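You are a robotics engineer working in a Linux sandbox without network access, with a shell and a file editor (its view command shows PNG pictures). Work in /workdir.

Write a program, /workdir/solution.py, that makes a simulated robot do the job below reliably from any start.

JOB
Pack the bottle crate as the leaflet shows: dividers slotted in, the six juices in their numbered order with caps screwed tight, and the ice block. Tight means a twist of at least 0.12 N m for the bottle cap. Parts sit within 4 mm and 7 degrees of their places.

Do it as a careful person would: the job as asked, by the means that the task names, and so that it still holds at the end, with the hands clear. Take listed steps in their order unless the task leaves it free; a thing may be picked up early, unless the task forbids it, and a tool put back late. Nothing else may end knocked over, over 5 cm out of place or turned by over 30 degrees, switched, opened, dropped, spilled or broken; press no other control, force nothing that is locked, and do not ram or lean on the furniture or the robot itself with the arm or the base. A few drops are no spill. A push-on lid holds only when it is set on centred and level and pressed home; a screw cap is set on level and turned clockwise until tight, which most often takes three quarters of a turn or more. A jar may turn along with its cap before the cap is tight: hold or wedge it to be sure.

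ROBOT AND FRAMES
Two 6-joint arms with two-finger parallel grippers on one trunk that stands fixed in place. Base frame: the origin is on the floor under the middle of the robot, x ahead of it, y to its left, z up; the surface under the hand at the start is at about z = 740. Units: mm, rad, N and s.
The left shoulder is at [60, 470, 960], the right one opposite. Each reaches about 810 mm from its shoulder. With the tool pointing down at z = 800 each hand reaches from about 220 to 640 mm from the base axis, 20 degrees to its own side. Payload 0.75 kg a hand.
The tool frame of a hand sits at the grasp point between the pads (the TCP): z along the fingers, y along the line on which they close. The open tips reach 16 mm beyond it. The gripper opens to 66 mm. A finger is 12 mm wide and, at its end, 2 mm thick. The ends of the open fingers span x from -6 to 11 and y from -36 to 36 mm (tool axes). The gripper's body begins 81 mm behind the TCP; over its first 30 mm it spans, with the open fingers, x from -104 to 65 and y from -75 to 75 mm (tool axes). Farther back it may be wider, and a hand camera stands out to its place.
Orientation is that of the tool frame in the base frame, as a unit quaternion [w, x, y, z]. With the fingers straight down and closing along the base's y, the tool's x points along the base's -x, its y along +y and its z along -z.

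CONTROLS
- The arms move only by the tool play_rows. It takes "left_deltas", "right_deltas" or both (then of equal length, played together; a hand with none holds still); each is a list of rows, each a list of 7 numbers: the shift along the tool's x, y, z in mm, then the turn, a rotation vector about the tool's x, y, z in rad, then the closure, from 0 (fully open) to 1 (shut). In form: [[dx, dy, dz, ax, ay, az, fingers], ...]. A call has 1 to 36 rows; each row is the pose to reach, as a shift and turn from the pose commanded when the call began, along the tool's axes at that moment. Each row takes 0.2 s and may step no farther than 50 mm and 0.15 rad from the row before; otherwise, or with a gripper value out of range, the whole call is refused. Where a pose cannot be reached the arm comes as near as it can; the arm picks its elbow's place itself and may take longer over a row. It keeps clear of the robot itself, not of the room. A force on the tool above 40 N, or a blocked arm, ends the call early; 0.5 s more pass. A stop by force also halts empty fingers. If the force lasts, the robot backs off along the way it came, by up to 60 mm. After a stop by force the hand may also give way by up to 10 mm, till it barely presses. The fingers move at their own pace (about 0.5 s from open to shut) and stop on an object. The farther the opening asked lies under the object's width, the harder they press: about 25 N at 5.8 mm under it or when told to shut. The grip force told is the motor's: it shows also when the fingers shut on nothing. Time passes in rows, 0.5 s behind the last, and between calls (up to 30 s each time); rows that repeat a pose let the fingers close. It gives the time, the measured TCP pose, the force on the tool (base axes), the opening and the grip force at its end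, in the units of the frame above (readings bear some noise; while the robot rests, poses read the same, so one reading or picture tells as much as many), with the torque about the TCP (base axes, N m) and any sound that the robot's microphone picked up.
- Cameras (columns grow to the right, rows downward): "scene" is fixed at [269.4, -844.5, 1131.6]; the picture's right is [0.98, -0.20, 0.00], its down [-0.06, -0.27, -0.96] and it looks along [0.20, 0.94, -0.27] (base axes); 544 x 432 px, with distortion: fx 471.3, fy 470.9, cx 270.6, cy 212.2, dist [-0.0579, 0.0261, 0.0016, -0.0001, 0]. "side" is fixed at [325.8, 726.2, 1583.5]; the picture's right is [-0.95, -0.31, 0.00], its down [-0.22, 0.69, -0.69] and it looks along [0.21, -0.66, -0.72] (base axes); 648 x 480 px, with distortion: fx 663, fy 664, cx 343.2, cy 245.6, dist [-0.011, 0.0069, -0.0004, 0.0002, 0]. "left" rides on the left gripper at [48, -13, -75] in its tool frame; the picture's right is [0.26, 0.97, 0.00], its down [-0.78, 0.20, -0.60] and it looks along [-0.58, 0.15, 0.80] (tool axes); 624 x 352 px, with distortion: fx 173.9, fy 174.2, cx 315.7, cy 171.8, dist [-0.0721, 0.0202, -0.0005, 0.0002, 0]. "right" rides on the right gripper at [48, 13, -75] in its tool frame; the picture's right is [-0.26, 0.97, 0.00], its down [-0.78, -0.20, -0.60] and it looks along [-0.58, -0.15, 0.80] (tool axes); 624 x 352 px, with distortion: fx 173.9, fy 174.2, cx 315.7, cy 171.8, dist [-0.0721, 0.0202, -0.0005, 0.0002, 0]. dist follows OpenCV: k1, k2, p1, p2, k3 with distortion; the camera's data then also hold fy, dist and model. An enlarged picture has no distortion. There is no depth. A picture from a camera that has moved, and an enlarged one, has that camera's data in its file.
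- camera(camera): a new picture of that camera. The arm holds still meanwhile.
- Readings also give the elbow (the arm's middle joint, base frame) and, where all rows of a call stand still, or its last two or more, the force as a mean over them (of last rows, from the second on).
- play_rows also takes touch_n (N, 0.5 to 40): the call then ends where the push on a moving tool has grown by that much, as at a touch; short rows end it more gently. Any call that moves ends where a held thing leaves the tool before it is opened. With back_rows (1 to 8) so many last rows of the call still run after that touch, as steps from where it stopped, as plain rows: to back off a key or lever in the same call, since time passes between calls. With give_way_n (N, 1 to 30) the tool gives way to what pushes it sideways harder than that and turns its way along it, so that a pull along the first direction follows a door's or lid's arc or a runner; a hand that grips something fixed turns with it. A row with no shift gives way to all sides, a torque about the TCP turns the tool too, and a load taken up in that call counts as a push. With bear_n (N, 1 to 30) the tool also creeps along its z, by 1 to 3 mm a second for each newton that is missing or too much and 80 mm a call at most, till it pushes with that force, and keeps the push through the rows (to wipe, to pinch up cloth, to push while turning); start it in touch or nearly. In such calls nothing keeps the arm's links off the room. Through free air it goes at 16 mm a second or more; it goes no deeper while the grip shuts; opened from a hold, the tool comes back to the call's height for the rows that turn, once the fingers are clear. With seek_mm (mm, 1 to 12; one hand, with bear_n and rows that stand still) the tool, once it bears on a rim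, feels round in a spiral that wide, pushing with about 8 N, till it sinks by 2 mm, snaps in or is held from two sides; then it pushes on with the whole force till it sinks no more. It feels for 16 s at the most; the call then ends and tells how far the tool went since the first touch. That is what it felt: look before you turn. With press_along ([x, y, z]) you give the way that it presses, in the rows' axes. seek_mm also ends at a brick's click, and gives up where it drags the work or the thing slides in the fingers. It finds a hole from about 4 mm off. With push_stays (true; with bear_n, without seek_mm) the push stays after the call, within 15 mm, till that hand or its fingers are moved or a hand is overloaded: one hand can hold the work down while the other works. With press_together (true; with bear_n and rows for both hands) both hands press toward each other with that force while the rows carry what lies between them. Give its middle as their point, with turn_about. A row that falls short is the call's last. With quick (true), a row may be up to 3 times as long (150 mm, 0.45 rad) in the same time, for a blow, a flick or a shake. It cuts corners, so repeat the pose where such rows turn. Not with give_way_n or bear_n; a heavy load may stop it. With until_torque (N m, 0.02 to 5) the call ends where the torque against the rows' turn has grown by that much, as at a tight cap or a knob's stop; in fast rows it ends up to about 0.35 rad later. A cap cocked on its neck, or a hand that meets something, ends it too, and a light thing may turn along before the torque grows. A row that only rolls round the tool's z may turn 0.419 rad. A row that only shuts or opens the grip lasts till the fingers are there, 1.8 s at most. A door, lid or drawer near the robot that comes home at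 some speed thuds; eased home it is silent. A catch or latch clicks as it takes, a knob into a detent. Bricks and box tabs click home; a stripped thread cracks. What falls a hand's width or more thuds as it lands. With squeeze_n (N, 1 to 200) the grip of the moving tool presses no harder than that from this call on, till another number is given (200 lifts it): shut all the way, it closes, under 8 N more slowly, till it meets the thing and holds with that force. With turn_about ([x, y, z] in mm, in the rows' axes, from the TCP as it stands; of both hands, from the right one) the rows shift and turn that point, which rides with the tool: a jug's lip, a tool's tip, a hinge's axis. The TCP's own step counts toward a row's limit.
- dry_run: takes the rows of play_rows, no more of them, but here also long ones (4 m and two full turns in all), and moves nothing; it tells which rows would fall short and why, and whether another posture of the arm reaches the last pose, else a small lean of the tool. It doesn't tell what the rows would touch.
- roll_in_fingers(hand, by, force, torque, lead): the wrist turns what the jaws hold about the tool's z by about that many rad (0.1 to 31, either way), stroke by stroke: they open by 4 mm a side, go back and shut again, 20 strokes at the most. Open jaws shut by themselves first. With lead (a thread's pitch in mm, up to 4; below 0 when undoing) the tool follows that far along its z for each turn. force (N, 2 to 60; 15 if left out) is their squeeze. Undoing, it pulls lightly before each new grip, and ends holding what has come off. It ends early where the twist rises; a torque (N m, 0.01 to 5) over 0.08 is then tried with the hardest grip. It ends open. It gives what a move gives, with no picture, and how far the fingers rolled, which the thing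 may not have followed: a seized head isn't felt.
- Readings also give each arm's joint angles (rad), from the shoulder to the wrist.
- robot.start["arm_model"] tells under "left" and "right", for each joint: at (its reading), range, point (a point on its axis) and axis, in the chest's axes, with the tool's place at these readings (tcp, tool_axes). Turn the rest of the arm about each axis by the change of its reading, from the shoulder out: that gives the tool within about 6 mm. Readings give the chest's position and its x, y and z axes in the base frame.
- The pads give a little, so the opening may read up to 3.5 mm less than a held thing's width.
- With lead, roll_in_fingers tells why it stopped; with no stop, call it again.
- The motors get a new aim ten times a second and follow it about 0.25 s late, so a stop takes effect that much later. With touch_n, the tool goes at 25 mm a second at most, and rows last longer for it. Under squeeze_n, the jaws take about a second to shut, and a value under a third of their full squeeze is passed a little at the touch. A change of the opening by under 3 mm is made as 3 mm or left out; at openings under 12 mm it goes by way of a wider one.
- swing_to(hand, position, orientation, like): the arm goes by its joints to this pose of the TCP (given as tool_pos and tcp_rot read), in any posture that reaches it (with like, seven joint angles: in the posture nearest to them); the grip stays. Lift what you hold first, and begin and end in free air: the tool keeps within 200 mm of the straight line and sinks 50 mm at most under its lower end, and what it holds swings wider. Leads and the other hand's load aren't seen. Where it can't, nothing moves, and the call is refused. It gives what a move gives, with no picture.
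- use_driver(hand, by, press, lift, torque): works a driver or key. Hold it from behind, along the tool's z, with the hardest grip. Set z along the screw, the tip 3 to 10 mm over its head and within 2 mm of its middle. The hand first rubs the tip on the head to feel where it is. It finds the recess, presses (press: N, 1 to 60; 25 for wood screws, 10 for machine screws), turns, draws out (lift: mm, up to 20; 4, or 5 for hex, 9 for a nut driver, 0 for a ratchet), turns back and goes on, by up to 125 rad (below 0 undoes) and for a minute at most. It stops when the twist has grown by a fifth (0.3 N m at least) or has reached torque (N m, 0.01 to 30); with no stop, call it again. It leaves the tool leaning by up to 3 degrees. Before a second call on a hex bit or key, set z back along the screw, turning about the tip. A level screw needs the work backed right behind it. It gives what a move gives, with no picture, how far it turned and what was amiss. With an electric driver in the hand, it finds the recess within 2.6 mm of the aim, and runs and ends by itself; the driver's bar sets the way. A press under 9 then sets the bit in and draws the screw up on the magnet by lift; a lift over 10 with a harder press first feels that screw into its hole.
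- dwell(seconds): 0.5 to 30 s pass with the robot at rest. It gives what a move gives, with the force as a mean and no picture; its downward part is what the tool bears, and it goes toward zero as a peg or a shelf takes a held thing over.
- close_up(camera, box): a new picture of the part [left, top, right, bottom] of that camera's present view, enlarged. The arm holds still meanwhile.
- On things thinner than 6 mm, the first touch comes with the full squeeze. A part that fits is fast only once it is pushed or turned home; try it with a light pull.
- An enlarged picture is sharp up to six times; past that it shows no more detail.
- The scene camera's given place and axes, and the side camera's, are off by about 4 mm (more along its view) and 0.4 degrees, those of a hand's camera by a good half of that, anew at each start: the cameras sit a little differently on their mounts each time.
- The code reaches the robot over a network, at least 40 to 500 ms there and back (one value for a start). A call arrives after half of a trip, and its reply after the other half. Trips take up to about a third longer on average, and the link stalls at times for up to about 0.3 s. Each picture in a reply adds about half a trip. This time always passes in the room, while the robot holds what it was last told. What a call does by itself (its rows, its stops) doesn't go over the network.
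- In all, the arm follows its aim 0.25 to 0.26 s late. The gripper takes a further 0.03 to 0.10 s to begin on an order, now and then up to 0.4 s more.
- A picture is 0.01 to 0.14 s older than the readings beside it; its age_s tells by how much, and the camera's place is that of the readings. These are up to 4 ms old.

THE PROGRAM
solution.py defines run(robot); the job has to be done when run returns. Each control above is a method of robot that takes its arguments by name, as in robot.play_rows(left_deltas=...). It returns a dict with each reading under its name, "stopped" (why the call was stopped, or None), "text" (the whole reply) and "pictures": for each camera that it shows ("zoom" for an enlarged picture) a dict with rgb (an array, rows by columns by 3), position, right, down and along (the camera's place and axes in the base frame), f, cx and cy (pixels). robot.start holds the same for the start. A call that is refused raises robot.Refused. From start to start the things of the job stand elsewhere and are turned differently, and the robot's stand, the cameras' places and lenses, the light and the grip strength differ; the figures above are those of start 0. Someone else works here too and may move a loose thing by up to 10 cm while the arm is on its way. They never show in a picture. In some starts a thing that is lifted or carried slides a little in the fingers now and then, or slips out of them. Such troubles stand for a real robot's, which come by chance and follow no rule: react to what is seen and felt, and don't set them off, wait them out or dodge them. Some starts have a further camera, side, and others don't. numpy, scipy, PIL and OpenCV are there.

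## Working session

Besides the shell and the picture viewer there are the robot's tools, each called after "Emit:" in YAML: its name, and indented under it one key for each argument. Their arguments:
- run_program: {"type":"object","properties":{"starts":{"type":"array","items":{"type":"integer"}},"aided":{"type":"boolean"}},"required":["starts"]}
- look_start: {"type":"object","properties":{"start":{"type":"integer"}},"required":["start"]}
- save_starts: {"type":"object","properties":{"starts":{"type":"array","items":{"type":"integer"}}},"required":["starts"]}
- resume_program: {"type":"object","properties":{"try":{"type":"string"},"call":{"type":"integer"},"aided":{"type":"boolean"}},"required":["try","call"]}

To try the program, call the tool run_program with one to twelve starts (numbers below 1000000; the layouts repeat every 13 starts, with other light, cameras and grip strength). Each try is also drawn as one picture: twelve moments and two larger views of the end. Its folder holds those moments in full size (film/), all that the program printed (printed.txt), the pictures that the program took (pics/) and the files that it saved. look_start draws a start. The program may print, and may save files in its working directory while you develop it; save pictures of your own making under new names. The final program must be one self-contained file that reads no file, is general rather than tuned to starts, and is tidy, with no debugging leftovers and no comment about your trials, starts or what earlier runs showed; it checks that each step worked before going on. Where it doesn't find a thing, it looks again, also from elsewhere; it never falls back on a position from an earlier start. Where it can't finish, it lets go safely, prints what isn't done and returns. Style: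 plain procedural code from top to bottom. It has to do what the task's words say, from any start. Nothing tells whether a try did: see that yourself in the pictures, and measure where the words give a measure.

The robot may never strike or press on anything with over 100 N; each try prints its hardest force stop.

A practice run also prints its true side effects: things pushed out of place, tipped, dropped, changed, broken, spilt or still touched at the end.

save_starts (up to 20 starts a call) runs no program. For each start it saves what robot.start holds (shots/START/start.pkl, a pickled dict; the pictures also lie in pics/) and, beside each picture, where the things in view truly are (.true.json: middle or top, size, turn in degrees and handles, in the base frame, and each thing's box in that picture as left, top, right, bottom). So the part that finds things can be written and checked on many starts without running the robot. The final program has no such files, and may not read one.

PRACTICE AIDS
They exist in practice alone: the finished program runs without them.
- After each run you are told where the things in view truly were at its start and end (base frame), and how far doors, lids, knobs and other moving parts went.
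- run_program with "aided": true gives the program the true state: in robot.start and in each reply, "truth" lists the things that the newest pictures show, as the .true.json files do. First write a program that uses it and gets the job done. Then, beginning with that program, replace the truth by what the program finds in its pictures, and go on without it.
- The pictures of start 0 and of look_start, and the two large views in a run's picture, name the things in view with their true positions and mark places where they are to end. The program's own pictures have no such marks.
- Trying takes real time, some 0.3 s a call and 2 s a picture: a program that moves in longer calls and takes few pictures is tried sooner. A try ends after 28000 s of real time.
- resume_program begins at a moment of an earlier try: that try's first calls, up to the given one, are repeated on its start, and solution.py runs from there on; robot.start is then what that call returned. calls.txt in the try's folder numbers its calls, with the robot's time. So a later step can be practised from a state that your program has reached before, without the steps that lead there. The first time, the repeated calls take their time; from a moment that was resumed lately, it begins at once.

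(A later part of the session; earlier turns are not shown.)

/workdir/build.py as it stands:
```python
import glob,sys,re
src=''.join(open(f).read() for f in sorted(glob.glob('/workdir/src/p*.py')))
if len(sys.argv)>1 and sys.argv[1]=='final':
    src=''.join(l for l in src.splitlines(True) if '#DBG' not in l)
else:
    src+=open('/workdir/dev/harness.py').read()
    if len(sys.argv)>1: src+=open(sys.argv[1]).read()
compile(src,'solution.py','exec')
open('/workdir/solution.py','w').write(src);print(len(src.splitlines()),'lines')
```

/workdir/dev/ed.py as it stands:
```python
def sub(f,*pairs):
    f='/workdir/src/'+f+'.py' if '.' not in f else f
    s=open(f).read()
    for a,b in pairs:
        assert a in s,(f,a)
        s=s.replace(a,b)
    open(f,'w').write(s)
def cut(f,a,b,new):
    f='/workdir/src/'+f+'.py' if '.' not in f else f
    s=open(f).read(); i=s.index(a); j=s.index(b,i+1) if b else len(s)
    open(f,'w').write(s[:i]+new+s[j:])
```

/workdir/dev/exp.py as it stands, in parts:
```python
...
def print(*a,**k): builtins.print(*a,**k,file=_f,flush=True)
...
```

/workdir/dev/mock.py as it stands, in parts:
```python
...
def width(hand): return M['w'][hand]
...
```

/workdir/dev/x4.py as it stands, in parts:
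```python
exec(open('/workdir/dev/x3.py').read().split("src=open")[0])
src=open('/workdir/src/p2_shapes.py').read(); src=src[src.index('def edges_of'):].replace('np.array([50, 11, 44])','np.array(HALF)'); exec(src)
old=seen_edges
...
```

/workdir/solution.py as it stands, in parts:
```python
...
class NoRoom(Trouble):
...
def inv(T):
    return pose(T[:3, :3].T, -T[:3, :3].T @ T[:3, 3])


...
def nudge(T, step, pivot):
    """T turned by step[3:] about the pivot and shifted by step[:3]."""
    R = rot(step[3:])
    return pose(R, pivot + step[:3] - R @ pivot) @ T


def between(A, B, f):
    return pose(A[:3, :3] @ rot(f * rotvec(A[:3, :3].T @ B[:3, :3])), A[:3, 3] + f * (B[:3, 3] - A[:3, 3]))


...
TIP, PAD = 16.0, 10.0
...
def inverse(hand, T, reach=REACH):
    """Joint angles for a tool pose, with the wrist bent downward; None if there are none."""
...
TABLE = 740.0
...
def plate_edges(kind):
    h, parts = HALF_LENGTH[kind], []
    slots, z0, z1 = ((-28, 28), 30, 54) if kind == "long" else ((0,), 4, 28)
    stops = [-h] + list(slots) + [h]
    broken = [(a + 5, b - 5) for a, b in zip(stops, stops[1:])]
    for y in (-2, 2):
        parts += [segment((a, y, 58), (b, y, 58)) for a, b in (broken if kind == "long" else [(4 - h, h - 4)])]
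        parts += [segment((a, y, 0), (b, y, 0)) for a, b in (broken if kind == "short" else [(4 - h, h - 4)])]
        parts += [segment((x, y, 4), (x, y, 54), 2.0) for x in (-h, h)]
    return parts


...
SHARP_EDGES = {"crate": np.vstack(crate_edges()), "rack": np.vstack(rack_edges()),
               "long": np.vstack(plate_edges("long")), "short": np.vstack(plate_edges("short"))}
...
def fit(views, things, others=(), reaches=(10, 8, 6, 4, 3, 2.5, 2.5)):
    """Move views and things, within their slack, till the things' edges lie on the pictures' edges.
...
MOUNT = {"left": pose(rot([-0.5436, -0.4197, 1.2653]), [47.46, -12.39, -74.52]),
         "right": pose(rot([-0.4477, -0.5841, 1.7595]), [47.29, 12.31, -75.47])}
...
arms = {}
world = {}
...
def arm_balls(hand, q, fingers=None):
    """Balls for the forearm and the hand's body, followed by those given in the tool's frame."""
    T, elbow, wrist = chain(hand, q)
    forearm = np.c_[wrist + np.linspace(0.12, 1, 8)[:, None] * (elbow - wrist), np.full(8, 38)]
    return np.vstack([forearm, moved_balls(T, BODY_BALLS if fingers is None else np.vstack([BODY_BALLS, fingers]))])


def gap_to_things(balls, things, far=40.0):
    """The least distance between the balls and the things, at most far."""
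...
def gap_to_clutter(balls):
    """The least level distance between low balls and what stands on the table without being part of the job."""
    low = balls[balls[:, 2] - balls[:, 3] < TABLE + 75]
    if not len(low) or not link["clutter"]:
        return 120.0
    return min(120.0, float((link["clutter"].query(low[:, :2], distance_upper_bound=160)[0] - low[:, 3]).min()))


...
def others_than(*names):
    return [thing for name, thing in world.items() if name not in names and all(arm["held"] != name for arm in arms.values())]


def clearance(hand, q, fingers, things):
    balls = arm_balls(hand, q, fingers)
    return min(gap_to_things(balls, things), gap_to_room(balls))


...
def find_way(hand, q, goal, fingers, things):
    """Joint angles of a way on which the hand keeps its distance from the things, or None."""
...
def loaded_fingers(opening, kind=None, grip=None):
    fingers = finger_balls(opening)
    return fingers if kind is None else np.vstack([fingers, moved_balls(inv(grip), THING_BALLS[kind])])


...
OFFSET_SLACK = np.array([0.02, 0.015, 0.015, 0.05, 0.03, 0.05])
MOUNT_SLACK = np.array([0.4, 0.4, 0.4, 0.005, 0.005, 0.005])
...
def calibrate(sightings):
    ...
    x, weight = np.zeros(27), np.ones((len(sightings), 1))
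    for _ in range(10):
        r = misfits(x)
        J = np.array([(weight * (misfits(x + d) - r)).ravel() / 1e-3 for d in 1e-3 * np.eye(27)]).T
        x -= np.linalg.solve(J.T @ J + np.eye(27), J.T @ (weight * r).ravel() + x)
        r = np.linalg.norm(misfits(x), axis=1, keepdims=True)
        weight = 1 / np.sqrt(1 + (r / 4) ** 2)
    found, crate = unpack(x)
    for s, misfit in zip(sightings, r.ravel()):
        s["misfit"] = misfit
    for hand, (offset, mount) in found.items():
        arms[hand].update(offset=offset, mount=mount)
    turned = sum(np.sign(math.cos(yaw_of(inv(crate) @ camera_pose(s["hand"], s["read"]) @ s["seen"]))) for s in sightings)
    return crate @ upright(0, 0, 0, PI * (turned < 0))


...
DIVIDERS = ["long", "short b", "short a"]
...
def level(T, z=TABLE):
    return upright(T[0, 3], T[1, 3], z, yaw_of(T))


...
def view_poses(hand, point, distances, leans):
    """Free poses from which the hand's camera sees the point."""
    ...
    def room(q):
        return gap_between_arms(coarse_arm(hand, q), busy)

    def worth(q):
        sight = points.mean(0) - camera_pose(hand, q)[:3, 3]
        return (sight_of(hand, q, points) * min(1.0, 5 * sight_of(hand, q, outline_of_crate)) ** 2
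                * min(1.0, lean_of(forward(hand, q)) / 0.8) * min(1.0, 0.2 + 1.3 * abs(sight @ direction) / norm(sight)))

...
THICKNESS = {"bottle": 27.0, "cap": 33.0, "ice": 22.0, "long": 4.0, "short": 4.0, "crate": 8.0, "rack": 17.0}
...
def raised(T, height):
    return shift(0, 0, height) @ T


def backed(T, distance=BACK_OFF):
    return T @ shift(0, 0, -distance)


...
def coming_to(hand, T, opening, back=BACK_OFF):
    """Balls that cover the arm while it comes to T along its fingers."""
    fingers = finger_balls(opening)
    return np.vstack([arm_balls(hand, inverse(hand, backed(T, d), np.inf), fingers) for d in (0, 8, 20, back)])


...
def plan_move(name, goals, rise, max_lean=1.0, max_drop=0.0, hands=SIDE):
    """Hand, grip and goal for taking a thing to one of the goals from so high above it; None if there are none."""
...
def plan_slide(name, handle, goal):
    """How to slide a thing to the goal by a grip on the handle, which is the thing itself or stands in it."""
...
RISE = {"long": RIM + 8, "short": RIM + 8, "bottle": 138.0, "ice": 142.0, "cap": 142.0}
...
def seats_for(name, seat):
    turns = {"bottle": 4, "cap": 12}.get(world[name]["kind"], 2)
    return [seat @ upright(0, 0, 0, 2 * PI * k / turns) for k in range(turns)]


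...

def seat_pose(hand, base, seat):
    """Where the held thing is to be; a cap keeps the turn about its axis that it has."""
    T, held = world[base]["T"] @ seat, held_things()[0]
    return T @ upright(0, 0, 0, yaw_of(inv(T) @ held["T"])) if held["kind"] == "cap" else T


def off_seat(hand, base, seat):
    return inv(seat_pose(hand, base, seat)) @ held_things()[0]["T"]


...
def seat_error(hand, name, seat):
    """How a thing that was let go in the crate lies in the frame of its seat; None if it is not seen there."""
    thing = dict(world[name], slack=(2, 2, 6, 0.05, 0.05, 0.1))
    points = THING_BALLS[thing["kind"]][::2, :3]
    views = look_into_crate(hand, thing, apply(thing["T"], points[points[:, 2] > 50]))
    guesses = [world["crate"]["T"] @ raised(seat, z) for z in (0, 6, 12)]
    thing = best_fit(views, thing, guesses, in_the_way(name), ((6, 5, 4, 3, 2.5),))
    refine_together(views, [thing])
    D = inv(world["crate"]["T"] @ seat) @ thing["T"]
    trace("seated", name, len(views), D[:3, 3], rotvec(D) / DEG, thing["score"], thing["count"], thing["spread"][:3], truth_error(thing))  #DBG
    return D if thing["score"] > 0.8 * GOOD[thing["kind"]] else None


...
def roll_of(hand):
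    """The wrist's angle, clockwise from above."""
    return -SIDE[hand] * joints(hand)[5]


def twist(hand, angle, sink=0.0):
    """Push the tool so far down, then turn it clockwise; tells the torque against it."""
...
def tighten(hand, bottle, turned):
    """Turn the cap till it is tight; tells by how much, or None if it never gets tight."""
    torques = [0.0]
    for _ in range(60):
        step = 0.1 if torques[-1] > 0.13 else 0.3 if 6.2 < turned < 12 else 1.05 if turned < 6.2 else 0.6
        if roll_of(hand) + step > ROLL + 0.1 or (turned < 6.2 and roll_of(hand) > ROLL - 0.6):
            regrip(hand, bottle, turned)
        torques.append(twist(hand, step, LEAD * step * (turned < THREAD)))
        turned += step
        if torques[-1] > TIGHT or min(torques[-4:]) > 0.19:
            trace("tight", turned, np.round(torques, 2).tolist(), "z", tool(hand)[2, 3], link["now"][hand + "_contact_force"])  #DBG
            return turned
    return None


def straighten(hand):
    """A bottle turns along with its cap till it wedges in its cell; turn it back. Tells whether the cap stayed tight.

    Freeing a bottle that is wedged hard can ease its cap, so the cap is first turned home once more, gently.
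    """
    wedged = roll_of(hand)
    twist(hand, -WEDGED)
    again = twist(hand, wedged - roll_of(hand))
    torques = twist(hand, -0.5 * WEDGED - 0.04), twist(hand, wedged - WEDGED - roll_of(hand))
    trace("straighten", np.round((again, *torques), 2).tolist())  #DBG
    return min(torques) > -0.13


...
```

```bash
cd /workdir; cat src/p3_fit.py src/p7_find.py | grep -v '#DBG'
```

```text
# ---------------------------------------------------------------- fitting shapes to pictures
# A view is a picture with its camera's pose "T"; a thing has a "kind" and a pose "T".
# Both carry "slack": how far (mm, rad) the fit may shift and turn them in their own axes.

STANDING = (8, 8, 0.3, 0.002, 0.002, 0.15)
LOOSE = (8, 8, 8, 0.15, 0.15, 0.15)
BETWEEN_PADS = (8, 0.3, 8, 0.002, 0.15, 0.001)
EDGE_ON = (1.5, 0.3, 0.01, 0.002, 0.01, 0.001)
FIXED = (0.01,) * 3 + (1e-4,) * 3
CALIBRATED = (1.2, 1.2, 1.2, 0.004, 0.004, 0.004)
UNCALIBRATED = (12, 12, 12, 0.07, 0.07, 0.07)


def pixels(view, P):
    Y = apply(inv(view["T"]), P)
    return Y[..., :2] / np.maximum(Y[..., 2:], 1.0) * view["f"] + view["c"], Y


def in_frame(view, u, Y, margin=3):
    h, w = view["rgb"].shape[:2]
    return (Y[..., 2] > 20) & (u[..., 0] > margin) & (u[..., 0] < w - 1 - margin) & (u[..., 1] > margin) & (u[..., 1] < h - 1 - margin)


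def grid_pixels(view, grid, P):
    """Row and column, in the picture with a rim of one pixel, of the points P shifted to each place of the grid."""
    back = inv(view["T"])
    x, y, z = apply(back, grid).T.astype(np.float32)[..., None] + (back[:3, :3] @ P.T).astype(np.float32)[:, None]
    scale = np.float32(view["f"]) / np.maximum(z, np.float32(0.01))
    return tuple(np.clip(v * scale + np.float32(c + 1.5), 0, size + 1).astype(np.int32)
                 for v, c, size in zip((y, x), view["c"][::-1], view["rgb"].shape))


def lookup(image, u):
    u = np.asarray(u, np.float32)
    return cv2.remap(image, u[..., 0], u[..., 1], cv2.INTER_LINEAR, borderValue=0)


def gradients(view):
    if "gradients" not in view:
        soft = np.log(cv2.GaussianBlur(view["rgb"].astype(np.float32), (0, 0), 0.8) + 25)
        view["gradients"] = cv2.Sobel(soft, cv2.CV_32F, 1, 0) / 8, cv2.Sobel(soft, cv2.CV_32F, 0, 1) / 8
    return view["gradients"]


def hidden(P, eye, T, blocks, shrink=0.3):
    """Which points have one of the blocks between them and the eye."""
    back = inv(T)
    eye = apply(back, eye)
    d = (apply(back, P) - eye).T[:, None]
    d = 1 / np.where(np.abs(d) < 1e-9, 1e-9, d).astype(np.float32)
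    a, b = ((side - eye).T[..., None].astype(np.float32) * d for side in (blocks[:, 0] + shrink, blocks[:, 1] - shrink))
    enter, leave = np.minimum(a, b).max(0), np.maximum(a, b).min(0)
    return ((np.minimum(leave, 1) > enter) & (leave > 0)).any(0)


def unhidden(view, P, others):
    """Which points lie in the picture and not behind the robot's platform, its hands or the other things."""
    eye = view["T"][:3, 3]
    seen = in_frame(view, *pixels(view, P))
    if eye[0] < PLATFORM[0]:
        seen &= (P[:, 2] - eye[2]) * (PLATFORM[0] - eye[0]) > (PLATFORM[1] - eye[2]) * (P[:, 0] - eye[0])
    for T, blocks in view["hands"]:
        seen[seen] = ~hidden(P[seen], eye, view["T"] @ T, blocks, -1.0)
    if seen.any():
        middle = P.mean(0)
        ray, size = middle - eye, np.linalg.norm(P - middle, axis=1).max()
        for other in others:
            d = other["T"][:3, 3] + other["T"][:3, 2] * HEIGHT[other["kind"]] / 2 - eye
            if norm(d - ray * min(max(d @ ray / (ray @ ray), 0), 1)) < size + EXTENT[other["kind"]]:
                seen[seen] = ~hidden(P[seen], eye, other["T"], SOLIDS[other["kind"]])
    return seen


def seen_edges(view, thing, others):
    edges = thing["edges"] if "edges" in thing else edges_of(thing["kind"], apply(inv(thing["T"]), view["T"][:3, 3]))
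    others = [other for other in others if other is not thing or thing["kind"] != "ice"]
    return edges[unhidden(view, apply(thing["T"], edges[:, :3]), others)]


def project_edges(view, T, edges):
    P = apply(T, edges[:, :3])
    u, Y = pixels(view, P)
    t = pixels(view, P + 0.5 * edges[:, 3:] @ T[:3, :3].T)[0] - u
    t /= np.linalg.norm(t, axis=1, keepdims=True) + 1e-9
    return P, Y, u, np.c_[-t[:, 1], t[:, 0]]


def match_edges(view, u, n, reach):
    """Distance along each normal to the likeliest edge of that direction, and that edge's strength."""
    s = np.arange(-reach, reach + 0.01, 0.5 if reach < 7 else 1.0)
    gx, gy = (lookup(g, u[:, None] + s[None, :, None] * n[:, None]) for g in gradients(view))
    nx, ny = n[:, None, :1].astype(np.float32), n[:, None, 1:].astype(np.float32)
    across, along = (np.sqrt(g * g @ np.ones(3, np.float32)) for g in (gx * nx + gy * ny, gy * nx - gx * ny))
    strength = np.maximum(across - along, 0)
    strength[:, 1:-1] *= (across[:, 1:-1] >= across[:, :-2]) & (across[:, 1:-1] > across[:, 2:])
    strength[:, [0, -1]] = 0
    merit = np.minimum(strength, 0.05 + 0.1 * strength) * np.exp(-0.5 * (s / (0.7 * reach)) ** 2)
    i, j = np.arange(len(u)), np.clip(merit.argmax(1), 1, len(s) - 2)
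    curve = np.minimum(across[i, j - 1] - 2 * across[i, j] + across[i, j + 1], -1e-9)
    return s[j] + (s[1] - s[0]) * np.clip(0.5 * (across[i, j - 1] - across[i, j + 1]) / curve, -1, 1), strength[i, j]


def fit(views, things, others=(), reaches=(10, 8, 6, 4, 3, 2.5, 2.5)):
    """Move views and things, within their slack, till the things' edges lie on the pictures' edges.

    Each thing gets a "score" (the share of its visible edges that was found), a "count" of
    visible edge points and a "spread" (the uncertainty of its pose).
    """
    items = list(views) + list(things)
    others = [t for t in things if t["kind"] in SOLIDS] + [o for o in others if all(o.get("name") != t.get("name") for t in things)]
    pivots = [apply(v["T"], (0, 0, 90)) for v in views] + [apply(t["T"], (0, 0, HEIGHT.get(t["kind"], 0) / 2)) for t in things]
    prior = 1 / np.concatenate([item["slack"] for item in items]) ** 2
    moved, edges, axes = np.zeros(len(prior)), {}, [np.kron(np.eye(2), item["T"][:3, :3]) for item in items]
    for turn, reach in enumerate(reaches):
        rows, errors, weights, owners = [], [], [], []
        for i, view in enumerate(views):
            for k, thing in enumerate(things, len(views)):
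                if turn % 3 == 0:
                    edges[i, k] = seen_edges(view, thing, others)
                if len(edges[i, k]) < 3:
                    continue
                P, Y, u, n = project_edges(view, thing["T"], edges[i, k])
                error, strength = match_edges(view, u, n, reach)
                G = (np.c_[n, -(n * Y[:, :2]).sum(1) / Y[:, 2]] * view["f"] / Y[:, 2:]) @ view["T"][:3, :3].T
                J = np.zeros((len(P), len(prior)))
                J[:, 6 * i:6 * i + 6] = -np.c_[G, cross(P - pivots[i], G)] @ axes[i]
                J[:, 6 * k:6 * k + 6] = np.c_[G, cross(P - pivots[k], G)] @ axes[k]
                rows.append(J)
                errors.append(error)
                weights.append(np.clip((strength - 0.005) / 0.012, 0, 1))
                owners.append(np.full(len(P), k))
        if not rows:
            for thing in things:
                thing.update(score=0.0, count=0, spread=np.array(thing["slack"], float))
            return
        J, error, weight, owner = np.vstack(rows), np.concatenate(errors), np.concatenate(weights), np.concatenate(owners)
        step = np.zeros(len(prior))
        for scale in (0.6, 0.45, 0.35, 0.3):
            w = 0.5 * weight / (1 + ((error - J @ step) / (scale * reach + 0.3)) ** 2) ** 2
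            H = (J.T * w) @ J + np.diag(prior)
            step = np.linalg.solve(H, (J.T * w) @ error - prior * moved)
        moved += step
        for k, item in enumerate(items):
            move = axes[k] @ step[6 * k:6 * k + 6]
            item["T"], pivots[k] = nudge(item["T"], move, pivots[k]), pivots[k] + move[:3]
    found = weight * (np.abs(error - J @ step) < 1.3)
    spread = np.sqrt(np.diag(np.linalg.inv(H)))
    for k, thing in enumerate(things, len(views)):
        count = int((owner == k).sum())
        thing.update(score=float(found[owner == k].sum() / max(count, 20)), count=count, spread=spread[6 * k:6 * k + 6])


def edge_maps(view, blur):
    """Edge strength for eight directions, smeared so that a near miss counts."""
    if ("maps", blur) not in view:
        gx, gy = gradients(view)
        xx, xy, yy = (cv2.transform(p, np.ones((1, 3))) for p in (gx * gx, gx * gy, gy * gy))
        maps = []
        for a in np.arange(8) * PI / 8:
            across = np.maximum(xx * math.cos(a) ** 2 + xy * math.sin(2 * a) + yy * math.sin(a) ** 2, 0)
            strength = np.clip(np.sqrt(across) - 1.5 * np.sqrt(np.maximum(xx + yy - across, 0)) - 0.003, 0, 0.03) / 0.03
            strength = cv2.dilate(strength, np.ones((2 * blur - 1, 2 * blur - 1), np.uint8))
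            maps.append(cv2.GaussianBlur(strength, (0, 0), blur))
        maps = np.array(maps)
        view["maps", blur] = np.pad((maps - 0.6 * maps.mean(0)).astype(np.float16), ((0, 0), (1, 1), (1, 1)))
    return view["maps", blur]


def sweep(views, thing, radius, yaws=(0.0,), others=(), step=2.0, blur=2, keep=3, parts=None):
    """The likeliest poses of a thing, slid over the table within the radius and turned by the yaws."""
    line = np.arange(-(radius // step), radius // step + 1) * step
    grid = np.array([(x, y, 0) for x in line for y in line if x * x + y * y <= radius ** 2 + 1])
    others = [o for o in others if o.get("name") != thing.get("name")]
    found = []
    for yaw in yaws:
        T = nudge(thing["T"], np.array([0, 0, 0, 0, 0, yaw]), thing["T"][:3, 3])
        group = [dict(kind=kind, T=T @ offset) for kind, offset in parts or [(thing["kind"], np.eye(4))]]
        total, count = np.zeros(len(grid)), 0
        for view in views:
            for member in group:
                edges = seen_edges(view, member, group + others)
                edges = edges[::1 + len(edges) * len(group) // 130]
                if len(edges):
                    P, _, _, n = project_edges(view, member["T"], edges)
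                    direction = np.rint(np.arctan2(n[:, 1], n[:, 0]) / (PI / 8)).astype(int) % 8
                    total += edge_maps(view, blur)[(direction, *grid_pixels(view, grid, P))].sum(1, dtype=np.float32)
                    count += len(edges)
        total /= count + 20
        for _ in range(keep):
            best = total.argmax()
            found.append((total[best], shift(*grid[best]) @ T))
            total[np.linalg.norm(grid - grid[best], axis=1) < 2.5 * step] = -1
    return [T for _, T in sorted(found, key=lambda item: -item[0])[:keep]]


# ---------------------------------------------------------------- finding things
# Colours are hue (degrees), saturation and brightness, all relative to the grey of the table.

COLOURS = {"bottle 1": (72, 150, 0.22, 1, 0.4, 9), "bottle 2": (41, 62, 0.4, 1, 0.75, 9), "bottle 3": (14, 31, 0.5, 1, 0.85, 9),
           "bottle 4": (-22, 9, 0.35, 1, 0.4, 9), "bottle 5": (245, 300, 0.22, 1, 0.3, 9), "bottle 6": (30, 72, 0.055, 0.32, 0.7, 9),
           "ice": (198, 230, 0.36, 1, 0.6, 9), "cap": (-40, 320, 0, 0.42, 0, 0.6), "rack": (14, 36, 0.38, 0.9, 0.2, 0.72),
           "crate": (24, 43, 0.25, 0.85, 0.35, 9)}
DIVIDERS = ["long", "short b", "short a"]
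BOTTLES = [f"bottle {n}" for n in CELLS]
CAPS = [f"cap {n}" for n in CELLS]


def ring(radius, heights, n=8):
    return np.array([(radius * math.cos(a), radius * math.sin(a), z) for z in heights for a in np.arange(n) * 2 * PI / n])


# Where a thing's colour is to be seen, where it is not, how far off its best vote may lie, and the turns to try.
PROBES = {"bottle": (np.vstack([ring(16, (12, 34), 6), ring(20, (94,))]), ring(46, (0,)), 12, np.arange(0, 90, 15)),
          "cap": (np.vstack([ring(11, (6, 15), 6), ring(0, (15,), 1)]), ring(33, (0, 16)), 8, [0]),
          "ice": (np.vstack([ring(4, (12, 45, 78), 3), ring(28, (20, 70))]), ring(95, (0,)), 40, np.arange(0, 180, 7.5)),
          "rack": (np.vstack([ring(40, (25, 55)), ring(15, (40,), 4)]), ring(115, (0,), 12), 40, np.arange(0, 360, 7.5)),
          "crate": (np.vstack([ring(50, (10, 60)), ring(75, (35,))]), ring(160, (0,), 12), 70, np.arange(0, 180, 6))}
SURE = {"bottle": 0.33, "ice": 0.5, "rack": 0.5, "cap": 0.6}
RACK_PARTS = [("rack", np.eye(4))] + [(name.split()[0], shift(0, y, 6)) for name, y in RACK_SLOTS.items()]


def table_grid(middle=(510, 20), half=(310, 540), step=6):
    x, y = np.meshgrid(*(np.arange(m - h, m + h + 1, step, dtype=np.float32) for m, h in zip(middle, half)), indexing="ij")
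    return np.c_[x.ravel(), y.ravel(), np.full(x.size, TABLE)]


def colours(view):
    """Hue, saturation and brightness of each pixel; brightness is -1 where a hand hides the view."""
    if "colours" not in view:
        h, w = view["rgb"].shape[:2]
        rays = np.dstack([*((g - c) / view["f"] for g, c in zip(np.meshgrid(np.arange(2, w, 5), np.arange(2, h, 5)), view["c"])),
                          np.ones((len(range(2, h, 5)), len(range(2, w, 5))))])
        covered = np.any([hidden(400 * rays.reshape(-1, 3), np.zeros(3), T, blocks, -1.0) for T, blocks in view["hands"]], axis=0)
        covered = cv2.resize(covered.reshape(rays.shape[:2]).astype(np.uint8), (w, h), interpolation=cv2.INTER_NEAREST) > 0
        soft = cv2.GaussianBlur(view["rgb"], (0, 0), 1.2).astype(np.float32) + 1
        u, Y = pixels(view, table_grid((440, 0), (220, 380), 8))
        x, y = u[in_frame(view, u, Y)].T.astype(int)
        table = soft[y, x][~covered[y, x]]
        if len(table) > 100:
            tint = table.min(1) / table.max(1)
            arms[view["hand"]]["grey"] = np.median(table[(tint >= np.quantile(tint, 0.4)) & (tint <= np.quantile(tint, 0.95))], 0)
        hsv = cv2.cvtColor(soft / arms[view["hand"]].get("grey", np.float32([140, 132, 120])), cv2.COLOR_RGB2HSV)
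        hsv[..., 0] = (hsv[..., 0] + 40) % 360 - 40
        hsv[covered, 2] = -1
        view["colours"] = hsv
    return view["colours"]


def colour_votes(views, name, grid, points):
    """For each place of the grid, the share of the points round it that shows the thing's colour."""
    limits = np.array(COLOURS.get(name, COLOURS["cap"]), np.float32)
    hits, seen = np.zeros((2, len(grid)))
    for view in views:
        hsv = colours(view)
        found = np.pad((1 + cv2.inRange(hsv, limits[::2], limits[1::2]) // 255) * (hsv[..., 2] >= 0), 1)[grid_pixels(view, grid, points)]
        hits += np.count_nonzero(found == 2, axis=1)
        seen += np.count_nonzero(found, axis=1)
    return hits / (seen + 0.4 * len(points))


def likely_places(views, name, grid, count, taken=()):
    """The places on the table that have most of the thing's colour, with their votes."""
    inside, outside, radius, _ = PROBES[name.split()[0]]
    votes = colour_votes(views, name, grid, inside)
    grid, votes = grid[votes > 0.12], votes[votes > 0.12]
    if not len(grid):
        return []
    votes -= 0.7 * colour_votes(views, name, grid, outside)
    for thing in taken:
        blocks = SOLIDS[thing["kind"]]
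        votes[(np.abs(apply(inv(thing["T"]), grid)[:, :2]) < blocks[:, 1, :2].max(0) + 6).all(1)] = 0
    places = []
    while len(places) < count and votes.max() > 0.1:
        best = votes.argmax()
        places.append((grid[best], votes[best]))
        votes[np.linalg.norm(grid - grid[best], axis=1) < max(25, radius)] = 0
    return places


def views_of(views, T, most=4):
    """Copies of the nearest views that show this place."""
    P = apply(T, ring(20, (0, 60)))
    shown = [(unhidden(view, P, []).mean() / norm(view["T"][:3, 3] - T[:3, 3]), i) for i, view in enumerate(views)]
    for view in views:
        gradients(view)
    return [dict(views[i]) for share, i in sorted(shown, reverse=True)[:most] if share > 0]


def candidates(views, name, grid, count):
    """Things fitted to the likeliest places, the best first."""
    kind, found, others = name.split()[0], [], others_than(name)
    _, _, radius, yaws = PROBES[kind]
    parts = RACK_PARTS if kind == "rack" else None
    for view in views:
        edge_maps(view, 2)
    for place, vote in likely_places(views, name, grid, count, others):
        near = views_of(views, shift(*place))
        for T in sweep(near, new_thing(name, kind, shift(*place)), radius, np.radians(yaws), others, 3.0, keep=2, parts=parts):
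            thing = new_thing(name, kind, T)
            if parts:
                thing["edges"] = np.vstack([(SHARP_EDGES[k].reshape(-1, 2, 3) + [offset[:3, 3], (0, 0, 0)]).reshape(-1, 6) for k, offset in parts])
            fit([dict(view) for view in near], [thing], others + [dict(kind=k, T=T @ offset) for k, offset in (parts or [])[1:]], (6, 5, 4, 3, 2.5, 2.5))
            thing.pop("edges", None)
            found.append(dict(thing, vote=vote, merit=thing["score"] ** 2 * min(1, thing["count"] / 100) ** 0.3 * vote ** 0.5))
        if kind != "cap" and max(thing["merit"] for thing in found) > SURE[kind]:
            break
    return sorted(found, key=lambda thing: -thing["merit"])
```

```bash
cd /workdir; cat src/pb_grip.py | grep -v '#DBG'
```

```text
# ---------------------------------------------------------------- choosing grips
# A grip is the tool's pose in the thing's frame. The fingers come at it "askew" only where
# the arm can't do better; the thing then turns to fit as they shut.

THICKNESS = {"bottle": 27.0, "cap": 33.0, "ice": 22.0, "long": 4.0, "short": 4.0, "crate": 8.0, "rack": 17.0}
SPARE = {"bottle": 22.0, "cap": 16.0, "ice": 20.0, "long": 20.0, "short": 20.0, "crate": 18.0, "rack": 12.0}
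BACK_OFF = 65.0
LIFT = 30.0
LEANS = np.radians([0, 12, 24, 35, 45, 54])


def pinch(point, heading, lean, aside=FINGER_X):
    return tool_at(point, heading, lean) @ shift(-aside, 0, -PAD)


def new_grip(kind, T, cost, askew=None):
    return dict(T=T, approach=T if askew is None else askew, cost=cost, opening=THICKNESS[kind] + SPARE[kind] if askew is None else OPENING)


def edge_grips(kind, frame, places, z):
    """Grips on the top edge of a plate that stands along the frame's x."""
    return [new_grip(kind, frame @ pinch((x, 0, z - 2 * lean), heading, s * lean), lean + lean ** 2 + abs(x) / 150 + 0.3 * (s < 0))
            for x in places for heading in (0, PI) for lean in LEANS for s in ((1, -1) if lean else (1,))]


def round_grips(kind, tips, ahead, aside):
    """Grips from all sides that have the lowest corner of the fingertips at this height."""
    return [new_grip(kind, pose(rot_z(heading)) @ pinch((ahead * math.sin(lean), 0, tips + 6 * math.cos(lean) + 8 * math.sin(lean)), 0, lean,
                                                      FINGER_X if lean else aside), lean + lean ** 2)
            for heading in np.radians(np.arange(0, 360, 15)) for lean in LEANS]


GRIPS = {"bottle": round_grips("bottle", 110.5, 4.0, FINGER_X), "cap": round_grips("cap", 3.0, 2.0, 1.2),
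         "long": edge_grips("long", np.eye(4), (0, -50, 50), 48), "short": edge_grips("short", np.eye(4), (0, -28, 28), 48),
         "ice": edge_grips("ice", np.eye(4), (0, -20, 20), 79),
         "crate": [grip for frame, places in ((shift(0, -58, 0), (-72, -16, 40)), (shift(0, 58, 0), (-72, -16, 40)),
                                              (upright(-102, 0, 0, PI / 2), (-28, 28)), (upright(102, 0, 0, PI / 2), (-25, 0, 25)))
                   for grip in edge_grips("crate", frame, places, 52)],
         "rack": [grip for y in (-36, 36) for grip in edge_grips("rack", shift(0, y, 0), (0, -30, 30), 16)]}
GRIPS["ice"] += [new_grip("ice", pinch((x, 0, 74), heading, lean), 1 + lean + 2 * abs(skew), pinch((x, 0, 74), heading + skew, lean))
                 for x in (0, -20, 20) for heading in (0, PI) for lean in LEANS[2:] for skew in np.radians([-40, -27, -14, 14, 27, 40])]


def lean_of(T):
    return PI - tilt_of(T)


def raised(T, height):
    return shift(0, 0, height) @ T


def backed(T, distance=BACK_OFF):
    return T @ shift(0, 0, -distance)


def strain(hand, poses):
    """How awkward these tool poses are for the arm; None if it can't take one of them."""
    worst = 0.0
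    for T in poses:
        q = inverse(hand, T, REACH - 3)
        if q is None:
            return None
        worst = max(worst, max(0.75 - q[2], 0) + max(0.6 - q[4], 0) + 0.1 * abs(q[5]) + 0.5 * max(abs(q[5]) - 2.2, 0) + 0.1 * abs(q[3]))
    return worst


def coming_to(hand, T, opening, back=BACK_OFF):
    """Balls that cover the arm while it comes to T along its fingers."""
    fingers = finger_balls(opening)
    return np.vstack([arm_balls(hand, inverse(hand, backed(T, d), np.inf), fingers) for d in (0, 8, 20, back)])


def is_loose(thing):
    return thing["kind"] in ("cap", "bottle", "ice") and not thing.get("base") and not thing.get("waiting")


def obstacles(balls, things, gap):
    """The things that the balls come too near, the tall ones first; None if one of them can't be set aside."""
    near = sorted((thing for thing in things if gap_to_things(balls, [thing], gap) < gap), key=lambda thing: -HEIGHT[thing["kind"]])
    return [thing["name"] for thing in near] if all(map(is_loose, near)) else None


def crowding(balls, things):
    """The cost of the narrowest gap round the balls, and the things to be set aside first; None if there is no room."""
    near = obstacles(balls, things, 2.5)
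    if near is None or gap_to_room(balls) < 2.5:
        return None
    gap = min(gap_to_things(balls, [thing for thing in things if thing["name"] not in near], 8.0), gap_to_room(balls))
    return 0.06 * (8 - gap) + 0.03 * max(15 - gap_to_clutter(balls), 0) + 2.0 * len(near), near


def best_first(options, examine):
    """Options in the order of their cost, where examine adds a cost that is slow to tell, or None to drop one."""
    heap = [(option["cost"], i, False) for i, option in enumerate(options)]
    heapq.heapify(heap)
    while heap:
        cost, i, examined = heapq.heappop(heap)
        extra = None if examined else examine(options[i])
        if examined:
            yield dict(options[i], cost=cost)
        elif extra is not None:
            heapq.heappush(heap, (cost + extra, i, True))


def empty_hands(hands=SIDE):
    return [hand for hand in hands if not arms[hand]["held"]]


def drawing_in(hand, name, grip, things):
    """A shift along the table to where the arm can lift the thing, the balls on that way and what stands in it; or None."""
    T, kind, choices = world[name]["T"] @ grip["approach"], world[name]["kind"], []
    inward = (SHOULDER[hand] - T[:3, 3]) * (1, 1, 0)
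    for turn in (0, 0.35, -0.35, 0.7, -0.7):
        steps = [d * rot_z(turn) @ inward / norm(inward) for d in range(0, 200, 10)]
        steps = steps[:1 + sum(too_heavy(hand, shift(*step) @ T, name) for step in steps)]
        if len(steps) == 1:
            return np.zeros(3), np.zeros((0, 4)), []
        path = [inverse(hand, shift(*step) @ T) for step in steps[1:]]
        if all(q is not None for q in path):
            balls = np.vstack([arm_balls(hand, q, loaded_fingers(THICKNESS[kind], kind, grip["T"])) for q in path])
            near = obstacles(balls, things, 7)
            if near is not None and gap_to_room(balls) > 2.5:
                choices.append((steps[-1], balls, near))
    return min(choices, key=lambda choice: len(choice[2]), default=None)


def plan_move(name, goals, rise, max_lean=1.0, max_drop=0.0, hands=SIDE):
    """Hand, grip and goal for taking a thing to one of the goals from so high above it; None if there are none."""
    thing, others, options, starts = world[name], others_than(name), [], {}
    kind = thing["kind"]
    for hand in empty_hands(hands):
        for i, grip in enumerate(GRIPS[kind]):
            T = thing["T"] @ grip["approach"]
            first = strain(hand, (T, backed(T), raised(T, LIFT))) if lean_of(grip["T"]) <= max_lean else None
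            for goal in goals if first is not None else ():
                G = goal @ grip["T"]
                second = strain(hand, (G, raised(G, rise), backed(G, 45)))
                if second is not None and not too_heavy(hand, G, name):
                    turn = abs(wrap(yaw_of(goal) - yaw_of(thing["T"])))
                    options.append(dict(name=name, hand=hand, grip=grip, key=(hand, i), goal=goal, cost=grip["cost"] + first + second + 0.05 * turn))

    def examine(option):
        hand, grip = option["hand"], option["grip"]
        if option["key"] not in starts:
            balls = coming_to(hand, thing["T"] @ grip["approach"], grip["opening"])
            first = crowding(balls, others + [dict(thing, waiting=True)])
            starts[option["key"]] = balls, first, first and drawing_in(hand, name, grip, others)
        balls, first, drawn = starts[option["key"]]
        for drop in np.arange(0, max_drop + 1, 3.0) if drawn else ():
            at_goal = coming_to(hand, raised(option["goal"] @ grip["T"], drop), THICKNESS[kind] + (6 if drop else 10), 45)
            second = crowding(at_goal, others)
            if second:
                option.update(drop=drop, draw=drawn[0], obstacles=first[1] + drawn[2] + second[1], balls=np.vstack([balls, drawn[1], at_goal]))
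                return first[0] + second[0] + 0.02 * drop + norm(drawn[0]) / 150 + 2.0 * len(drawn[2])
        return None

    for option in itertools.islice(best_first(options, examine), 12):
        hand, grip = option["hand"], option["grip"]
        lifted = inverse(hand, raised(shift(*option["draw"]) @ thing["T"] @ grip["approach"], LIFT))
        if lifted is not None and find_way(hand, lifted, raised(option["goal"] @ grip["T"], rise), loaded_fingers(THICKNESS[kind], kind, grip["T"]),
                    others_than(name, *option["obstacles"])):
            return option
    return None
```

```bash
cd /workdir; python3 build.py final; python3 -m pyflakes solution.py 2>&1 | head; python3 - <<'EOF'
import ast,re,collections
src=open('solution.py').read(); tree=ast.parse(src)
loads=collections.Counter(n.id for n in ast.walk(tree) if isinstance(n,ast.Name) and isinstance(n.ctx,ast.Load))
top=set()
for n in tree.body:
    if isinstance(n,(ast.FunctionDef,ast.ClassDef)): top.add(n.name)
    if isinstance(n,ast.Assign): top|={m.id for t in n.targets for m in ast.walk(t) if isinstance(m,ast.Name) and isinstance(m.ctx,ast.Store)}
print('unused top',[t for t in top if not loads[t]])
for f in ast.walk(tree):
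    if isinstance(f,ast.FunctionDef):
        st={m.id for m in ast.walk(f) if isinstance(m,ast.Name) and isinstance(m.ctx,ast.Store)}|{a.arg for a in f.args.args}
        ld={m.id for m in ast.walk(f) if isinstance(m,ast.Name) and isinstance(m.ctx,ast.Load)}
        u=st-ld-{'_'}
        if u: print(f.name,u)
import builtins
allst={m.id for m in ast.walk(tree) if isinstance(m,ast.Name) and isinstance(m.ctx,ast.Store)}|{a.arg for f in ast.walk(tree) if isinstance(f,(ast.FunctionDef,ast.Lambda)) for a in f.args.args+([f.args.vararg] if f.args.vararg else [])+([f.args.kwarg] if f.args.kwarg else [])}|{f.name for f in ast.walk(tree) if isinstance(f,(ast.FunctionDef,ast.ClassDef))}
print('undefined',set(loads)-allst-set(dir(builtins)))
# dict keys written but never read
kw=collections.Counter(k.arg for c in ast.walk(tree) if isinstance(c,ast.Call) and (getattr(c.func,'id','')=='dict' or getattr(c.func,'attr','')=='update') for k in c.keywords if k.arg)
print('keys never read',[k for k in kw if '"%s"'%k not in src])
for k in ('misfit','spread','vote','believed','sighted','entered','tight','merit'): print(k,len(re.findall('"%s"'%k,src)))
print(max(len(l) for l in src.splitlines()), sum(len(l)>150 for l in src.splitlines()))
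EOF
grep -n "believed\|spread\|misfit\"" solution.py | cut -c1-170
```

```text
2515 lines
python3.13: No module named pyflakes
unused top ['run']
plate_edges {'z1', 'z0'}
seat_pose {'hand'}
straighten {'again'}
undefined {'np', 'cdist', 'itertools', 'cKDTree', 'cv2', 'Rotation', 'contextlib', 'refusal', 'trouble', 'math', 'heapq'}
keys never read ['vote']
misfit 1
spread 1
vote 0
believed 1
sighted 2
entered 4
tight 2
merit 6
167 6
440:    visible edge points and a "spread" (the uncertainty of its pose).
467:                thing.update(score=0.0, count=0, spread=np.array(thing["slack"], float))
480:    spread = np.sqrt(np.diag(np.linalg.inv(H)))
483:        thing.update(score=float(found[owner == k].sum() / max(count, 20)), count=count, spread=spread[6 * k:6 * k + 6])
713:    return dict(rgb=picture["rgb"], f=picture["f"], c=np.array([picture["cx"], picture["cy"]]), T=T, believed=T, hand=hand, read=read,
1021:        s["misfit"] = misfit
1029:    view["T"] = view["believed"] = camera_pose(view["hand"], view["read"] + arms[view["hand"]]["offset"])
```

```bash
cd /workdir; cp -r src src_bak_051; cat > /tmp/e.py <<'EOF'
exec(open('dev/ed.py').read())
sub('p2_shapes',('slots, z0, z1 = ((-28, 28), 30, 54) if kind == "long" else ((0,), 4, 28)\n    stops = [-h] + list(slots) + [h]','stops = [-h] + ([-28, 28] if kind == "long" else [0]) + [h]'))
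sub('p3_fit',('''Each thing gets a "score" (the share of its visible edges that was found), a "count" of
    visible edge points and a "spread" (the uncertainty of its pose).''','''Each thing gets a "score" (the share of its visible edges that was found) and a "count" of visible edge points.'''),
 ('thing.update(score=0.0, count=0, spread=np.array(thing["slack"], float))','thing.update(score=0.0, count=0)'),
 ('    spread = np.sqrt(np.diag(np.linalg.inv(H)))\n',''),(', count=count, spread=spread[6 * k:6 * k + 6])',', count=count)'))
sub('p4_arm',('T=T, believed=T, hand','T=T, hand'))
sub('p6_calibrate',('view["T"] = view["believed"] = camera','view["T"] = camera'),
 ('''    for s, misfit in zip(sightings, r.ravel()):
        s["misfit"] = misfit
''','''    for s, misfit in zip(sightings, r.ravel()):  #DBG
        s["misfit"] = misfit  #DBG
'''))
sub('p7_find',('dict(thing, vote=vote, merit','dict(thing, merit'))
sub('pz_job',('thing["count"], thing["spread"][:3], ','thing["count"], '),('seat_pose(hand, ','seat_pose('),('off_seat(hand, ','off_seat('),
 ('    again = twist(hand, wedged - roll_of(hand))','    twist(hand, wedged - roll_of(hand))'),('np.round((again, *torques), 2)','np.round(torques, 2)'))
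sub('pb_grip',('''        if lifted is not None and find_way(hand, lifted, raised(option["goal"] @ grip["T"], rise), loaded_fingers(THICKNESS[kind], kind, grip["T"]),
                    others_than(name, *option["obstacles"])):
''','''        fingers, things = loaded_fingers(THICKNESS[kind], kind, grip["T"]), others_than(name, *option["obstacles"])
        if lifted is not None and find_way(hand, lifted, raised(option["goal"] @ grip["T"], rise), fingers, things):
'''))
EOF
python3 /tmp/e.py; grep -n "seat_pose\|off_seat" src/*.py | cut -c1-150; python3 build.py final; awk 'length>145{print NR": "$0}' solution.py
```

```text
src/pz_job.py:92:def seat_pose(base, seat):
src/pz_job.py:98:def off_seat(base, seat):
src/pz_job.py:99:    return inv(seat_pose(base, seat)) @ held_things()[0]["T"]
src/pz_job.py:103:    return tool_for(hand, seat_pose(base, seat))
src/pz_job.py:118:        D = off_seat(base, seat)
src/pz_job.py:140:    foot = corners(dict(held_things()[0], T=off_seat("crate", seat)))[::2]
src/pz_job.py:175:        carry(hand, within_reach(hand, raised(tool(hand), RIM + 12 - off_seat("crate", seat)[2, 3])), 8, False)
src/pz_job.py:331:    top = shift(*aside, 0) @ seat_pose(bottle, shift(0, 0, HEIGHT["bottle"]))
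src/pz_job.py:352:    D = off_seat(bottle, shift(0, 0, CAP_ON))
src/pz_job.py:370:        aside -= np.clip(0.7 * (held_things()[0]["T"] - seat_pose(bottle, seat))[:2, 3], -3, 3)
2510 lines
994:         found = {hand: (x[k:k + 6] * OFFSET_SLACK, nudge(arms[hand].get("measured_mount", MOUNT[hand]), x[k + 6:k + 12] * MOUNT_SLACK, np.array([0, 0, TIP])))
1132:                 thing["edges"] = np.vstack([(SHARP_EDGES[k].reshape(-1, 2, 3) + [offset[:3, 3], (0, 0, 0)]).reshape(-1, 6) for k, offset in parts])
1133:             fit([dict(view) for view in near], [thing], others + [dict(kind=k, T=T @ offset) for k, offset in (parts or [])[1:]], (6, 5, 4, 3, 2.5, 2.5))
1355:                 if q is not None and q[4] > 0.35 and clearance(hand, q, fingers, things) > 25 and arm_balls(hand, q, fingers)[:, 2].min() > TABLE + 110:
1393:     ranked = sorted(((worth(q), T) for T, q in view_poses(hand, middle, (290, 350, 410), (1.05, 0.85, 0.6)) if room(q) > 25), key=lambda item: -item[0])
1647:                     options.append(dict(name=name, hand=hand, grip=grip, key=(hand, i), goal=goal, cost=grip["cost"] + first + second + 0.05 * turn))
1812:     """Move a thing to a free spot, away from the crate's place, where one of these hands can take it from straight above, or else nearer to them."""
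1893:                     options.append(dict(hand=hand, name=name, handle=handle, goal=goal, poses=poses, cost=grip["cost"] + effort + lever / 200 + 5 * np.abs(ends).sum(),
1900:         balls = np.vstack([arm_balls(hand, inverse(hand, T), fingers) for T in option["poses"] + [backed(option["poses"][i], 50) for i in (0, -1)]])
2009:         plans = (plan_slide("rack", "rack", between(rack["home"], level(rack["T"]), share / away)) for share in (0.2, 0.45, 0.7, 0.85) if away > 1)
2114:     plan = plan_move(name, seats_for(name, world["crate"]["T"] @ seat), RISE[kind], 1.0 if name in DIVIDERS else 0.65, 36 if kind == "ice" else 0)
2449:         room = min(gap_to_things(np.vstack([balls, coming_to(hand, G, width(hand) + 16)]), others_than()), gap_to_clutter(balls) + 15 * (goal is origin))
```

```bash
cd /workdir; cat > /tmp/e.py <<'EOF'
exec(open('dev/ed.py').read())
sub('p6_calibrate',('''        found = {hand: (x[k:k + 6] * OFFSET_SLACK, nudge(arms[hand].get("measured_mount", MOUNT[hand]), x[k + 6:k + 12] * MOUNT_SLACK, np.array([0, 0, TIP])))
''','''        found = {hand: (x[k:k + 6] * OFFSET_SLACK,
                        nudge(arms[hand].get("measured_mount", MOUNT[hand]), x[k + 6:k + 12] * MOUNT_SLACK, np.array([0, 0, TIP])))
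'''))
sub('p7_find',('''                thing["edges"] = np.vstack([(SHARP_EDGES[k].reshape(-1, 2, 3) + [offset[:3, 3], (0, 0, 0)]).reshape(-1, 6) for k, offset in parts])
            fit([dict(view) for view in near], [thing], others + [dict(kind=k, T=T @ offset) for k, offset in (parts or [])[1:]], (6, 5, 4, 3, 2.5, 2.5))
''','''                thing["edges"] = np.vstack([SHARP_EDGES[k] + np.r_[offset[:3, 3], 0, 0, 0] for k, offset in parts])
            contents = [dict(kind=k, T=T @ offset) for k, offset in (parts or [])[1:]]
            fit([dict(view) for view in near], [thing], others + contents, (6, 5, 4, 3, 2.5, 2.5))
'''))
sub('pa_look',('''                if q is not None and q[4] > 0.35 and clearance(hand, q, fingers, things) > 25 and arm_balls(hand, q, fingers)[:, 2].min() > TABLE + 110:
''','''                if (q is not None and q[4] > 0.35 and clearance(hand, q, fingers, things) > 25
                        and arm_balls(hand, q, fingers)[:, 2].min() > TABLE + 110):
'''),('''    ranked = sorted(((worth(q), T) for T, q in view_poses(hand, middle, (290, 350, 410), (1.05, 0.85, 0.6)) if room(q) > 25), key=lambda item: -item[0])
''','''    poses = view_poses(hand, middle, (290, 350, 410), (1.05, 0.85, 0.6))
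    ranked = sorted(((worth(q), T) for T, q in poses if room(q) > 25), key=lambda item: -item[0])
'''))
sub('pb_grip',('''                    options.append(dict(name=name, hand=hand, grip=grip, key=(hand, i), goal=goal, cost=grip["cost"] + first + second + 0.05 * turn))
''','''                    options.append(dict(name=name, hand=hand, grip=grip, key=(hand, i), goal=goal,
                                        cost=grip["cost"] + first + second + 0.05 * turn))
'''))
sub('pc_hands',('''"""Move a thing to a free spot, away from the crate's place, where one of these hands can take it from straight above, or else nearer to them."""''',
 '''"""Move a thing to a free spot off the crate's place, where one of these hands can take it from above, or else nearer to them."""'''),
 ('''poses=poses, cost=grip["cost"] + effort + lever / 200 + 5 * np.abs(ends).sum(),
''','''poses=poses,
                                        cost=grip["cost"] + effort + lever / 200 + 5 * np.abs(ends).sum(),
'''),('''        balls = np.vstack([arm_balls(hand, inverse(hand, T), fingers) for T in option["poses"] + [backed(option["poses"][i], 50) for i in (0, -1)]])
''','''        poses = option["poses"] + [backed(option["poses"][i], 50) for i in (0, -1)]
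        balls = np.vstack([arm_balls(hand, inverse(hand, T), fingers) for T in poses])
'''))
sub('pz_job',('''        plans = (plan_slide("rack", "rack", between(rack["home"], level(rack["T"]), share / away)) for share in (0.2, 0.45, 0.7, 0.85) if away > 1)
''','''        plans = (plan_slide("rack", "rack", between(rack["home"], level(rack["T"]), share / away))
                 for share in (0.2, 0.45, 0.7, 0.85) if away > 1)
'''),('''    plan = plan_move(name, seats_for(name, world["crate"]["T"] @ seat), RISE[kind], 1.0 if name in DIVIDERS else 0.65, 36 if kind == "ice" else 0)
''','''    plan = plan_move(name, seats_for(name, world["crate"]["T"] @ seat), RISE[kind],
                     max_lean=1.0 if name in DIVIDERS else 0.65, max_drop=36 if kind == "ice" else 0)
'''),('''        room = min(gap_to_things(np.vstack([balls, coming_to(hand, G, width(hand) + 16)]), others_than()), gap_to_clutter(balls) + 15 * (goal is origin))
''','''        room = min(gap_to_things(np.vstack([balls, coming_to(hand, G, width(hand) + 16)]), others_than()),
                   gap_to_clutter(balls) + 15 * (goal is origin))
'''))
EOF
python3 /tmp/e.py; python3 build.py; timeout 300 python3 dev/mock.py 3 2>&1 | head -2 | cut -c1-250; python3 build.py final; grep -n "trace\|keep(\|show(\|checkpoint\|truth\|record(" solution.py; sed -n '/def return_rack/,/^# ---/p' solution.py
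```

```text
2642 lines
3 ok cpu 48 sim 876 crate (300,-40,-89) rack 0/0 22 b5L0 c1R0 c4L0 c5R0 crateR0 longR24 sbR12 saR0 b1L35 b2L0 b3L24 b4L0 b5L12 b6L24 c1R0 c4L0 c6R0 c2R0 c3R0 c5R0 iceR54 iceR0 {}
long 2 [[0.74, 0.74, 0.75], [0.58, 0.59, 0.61]]
2520 lines
def return_rack():
    for _ in range(2):
        rack, away = world["rack"], rack_displacement()
        plans = (plan_slide("rack", "rack", between(rack["home"], level(rack["T"]), share / away))
                 for share in (0.2, 0.45, 0.7, 0.85) if away > 1)
        plan = next((plan for plan in plans if plan and not plan["obstacles"]), None)
        if plan:
            slide_thing(plan)


# ---------------------------------------------------------------- putting things in
```

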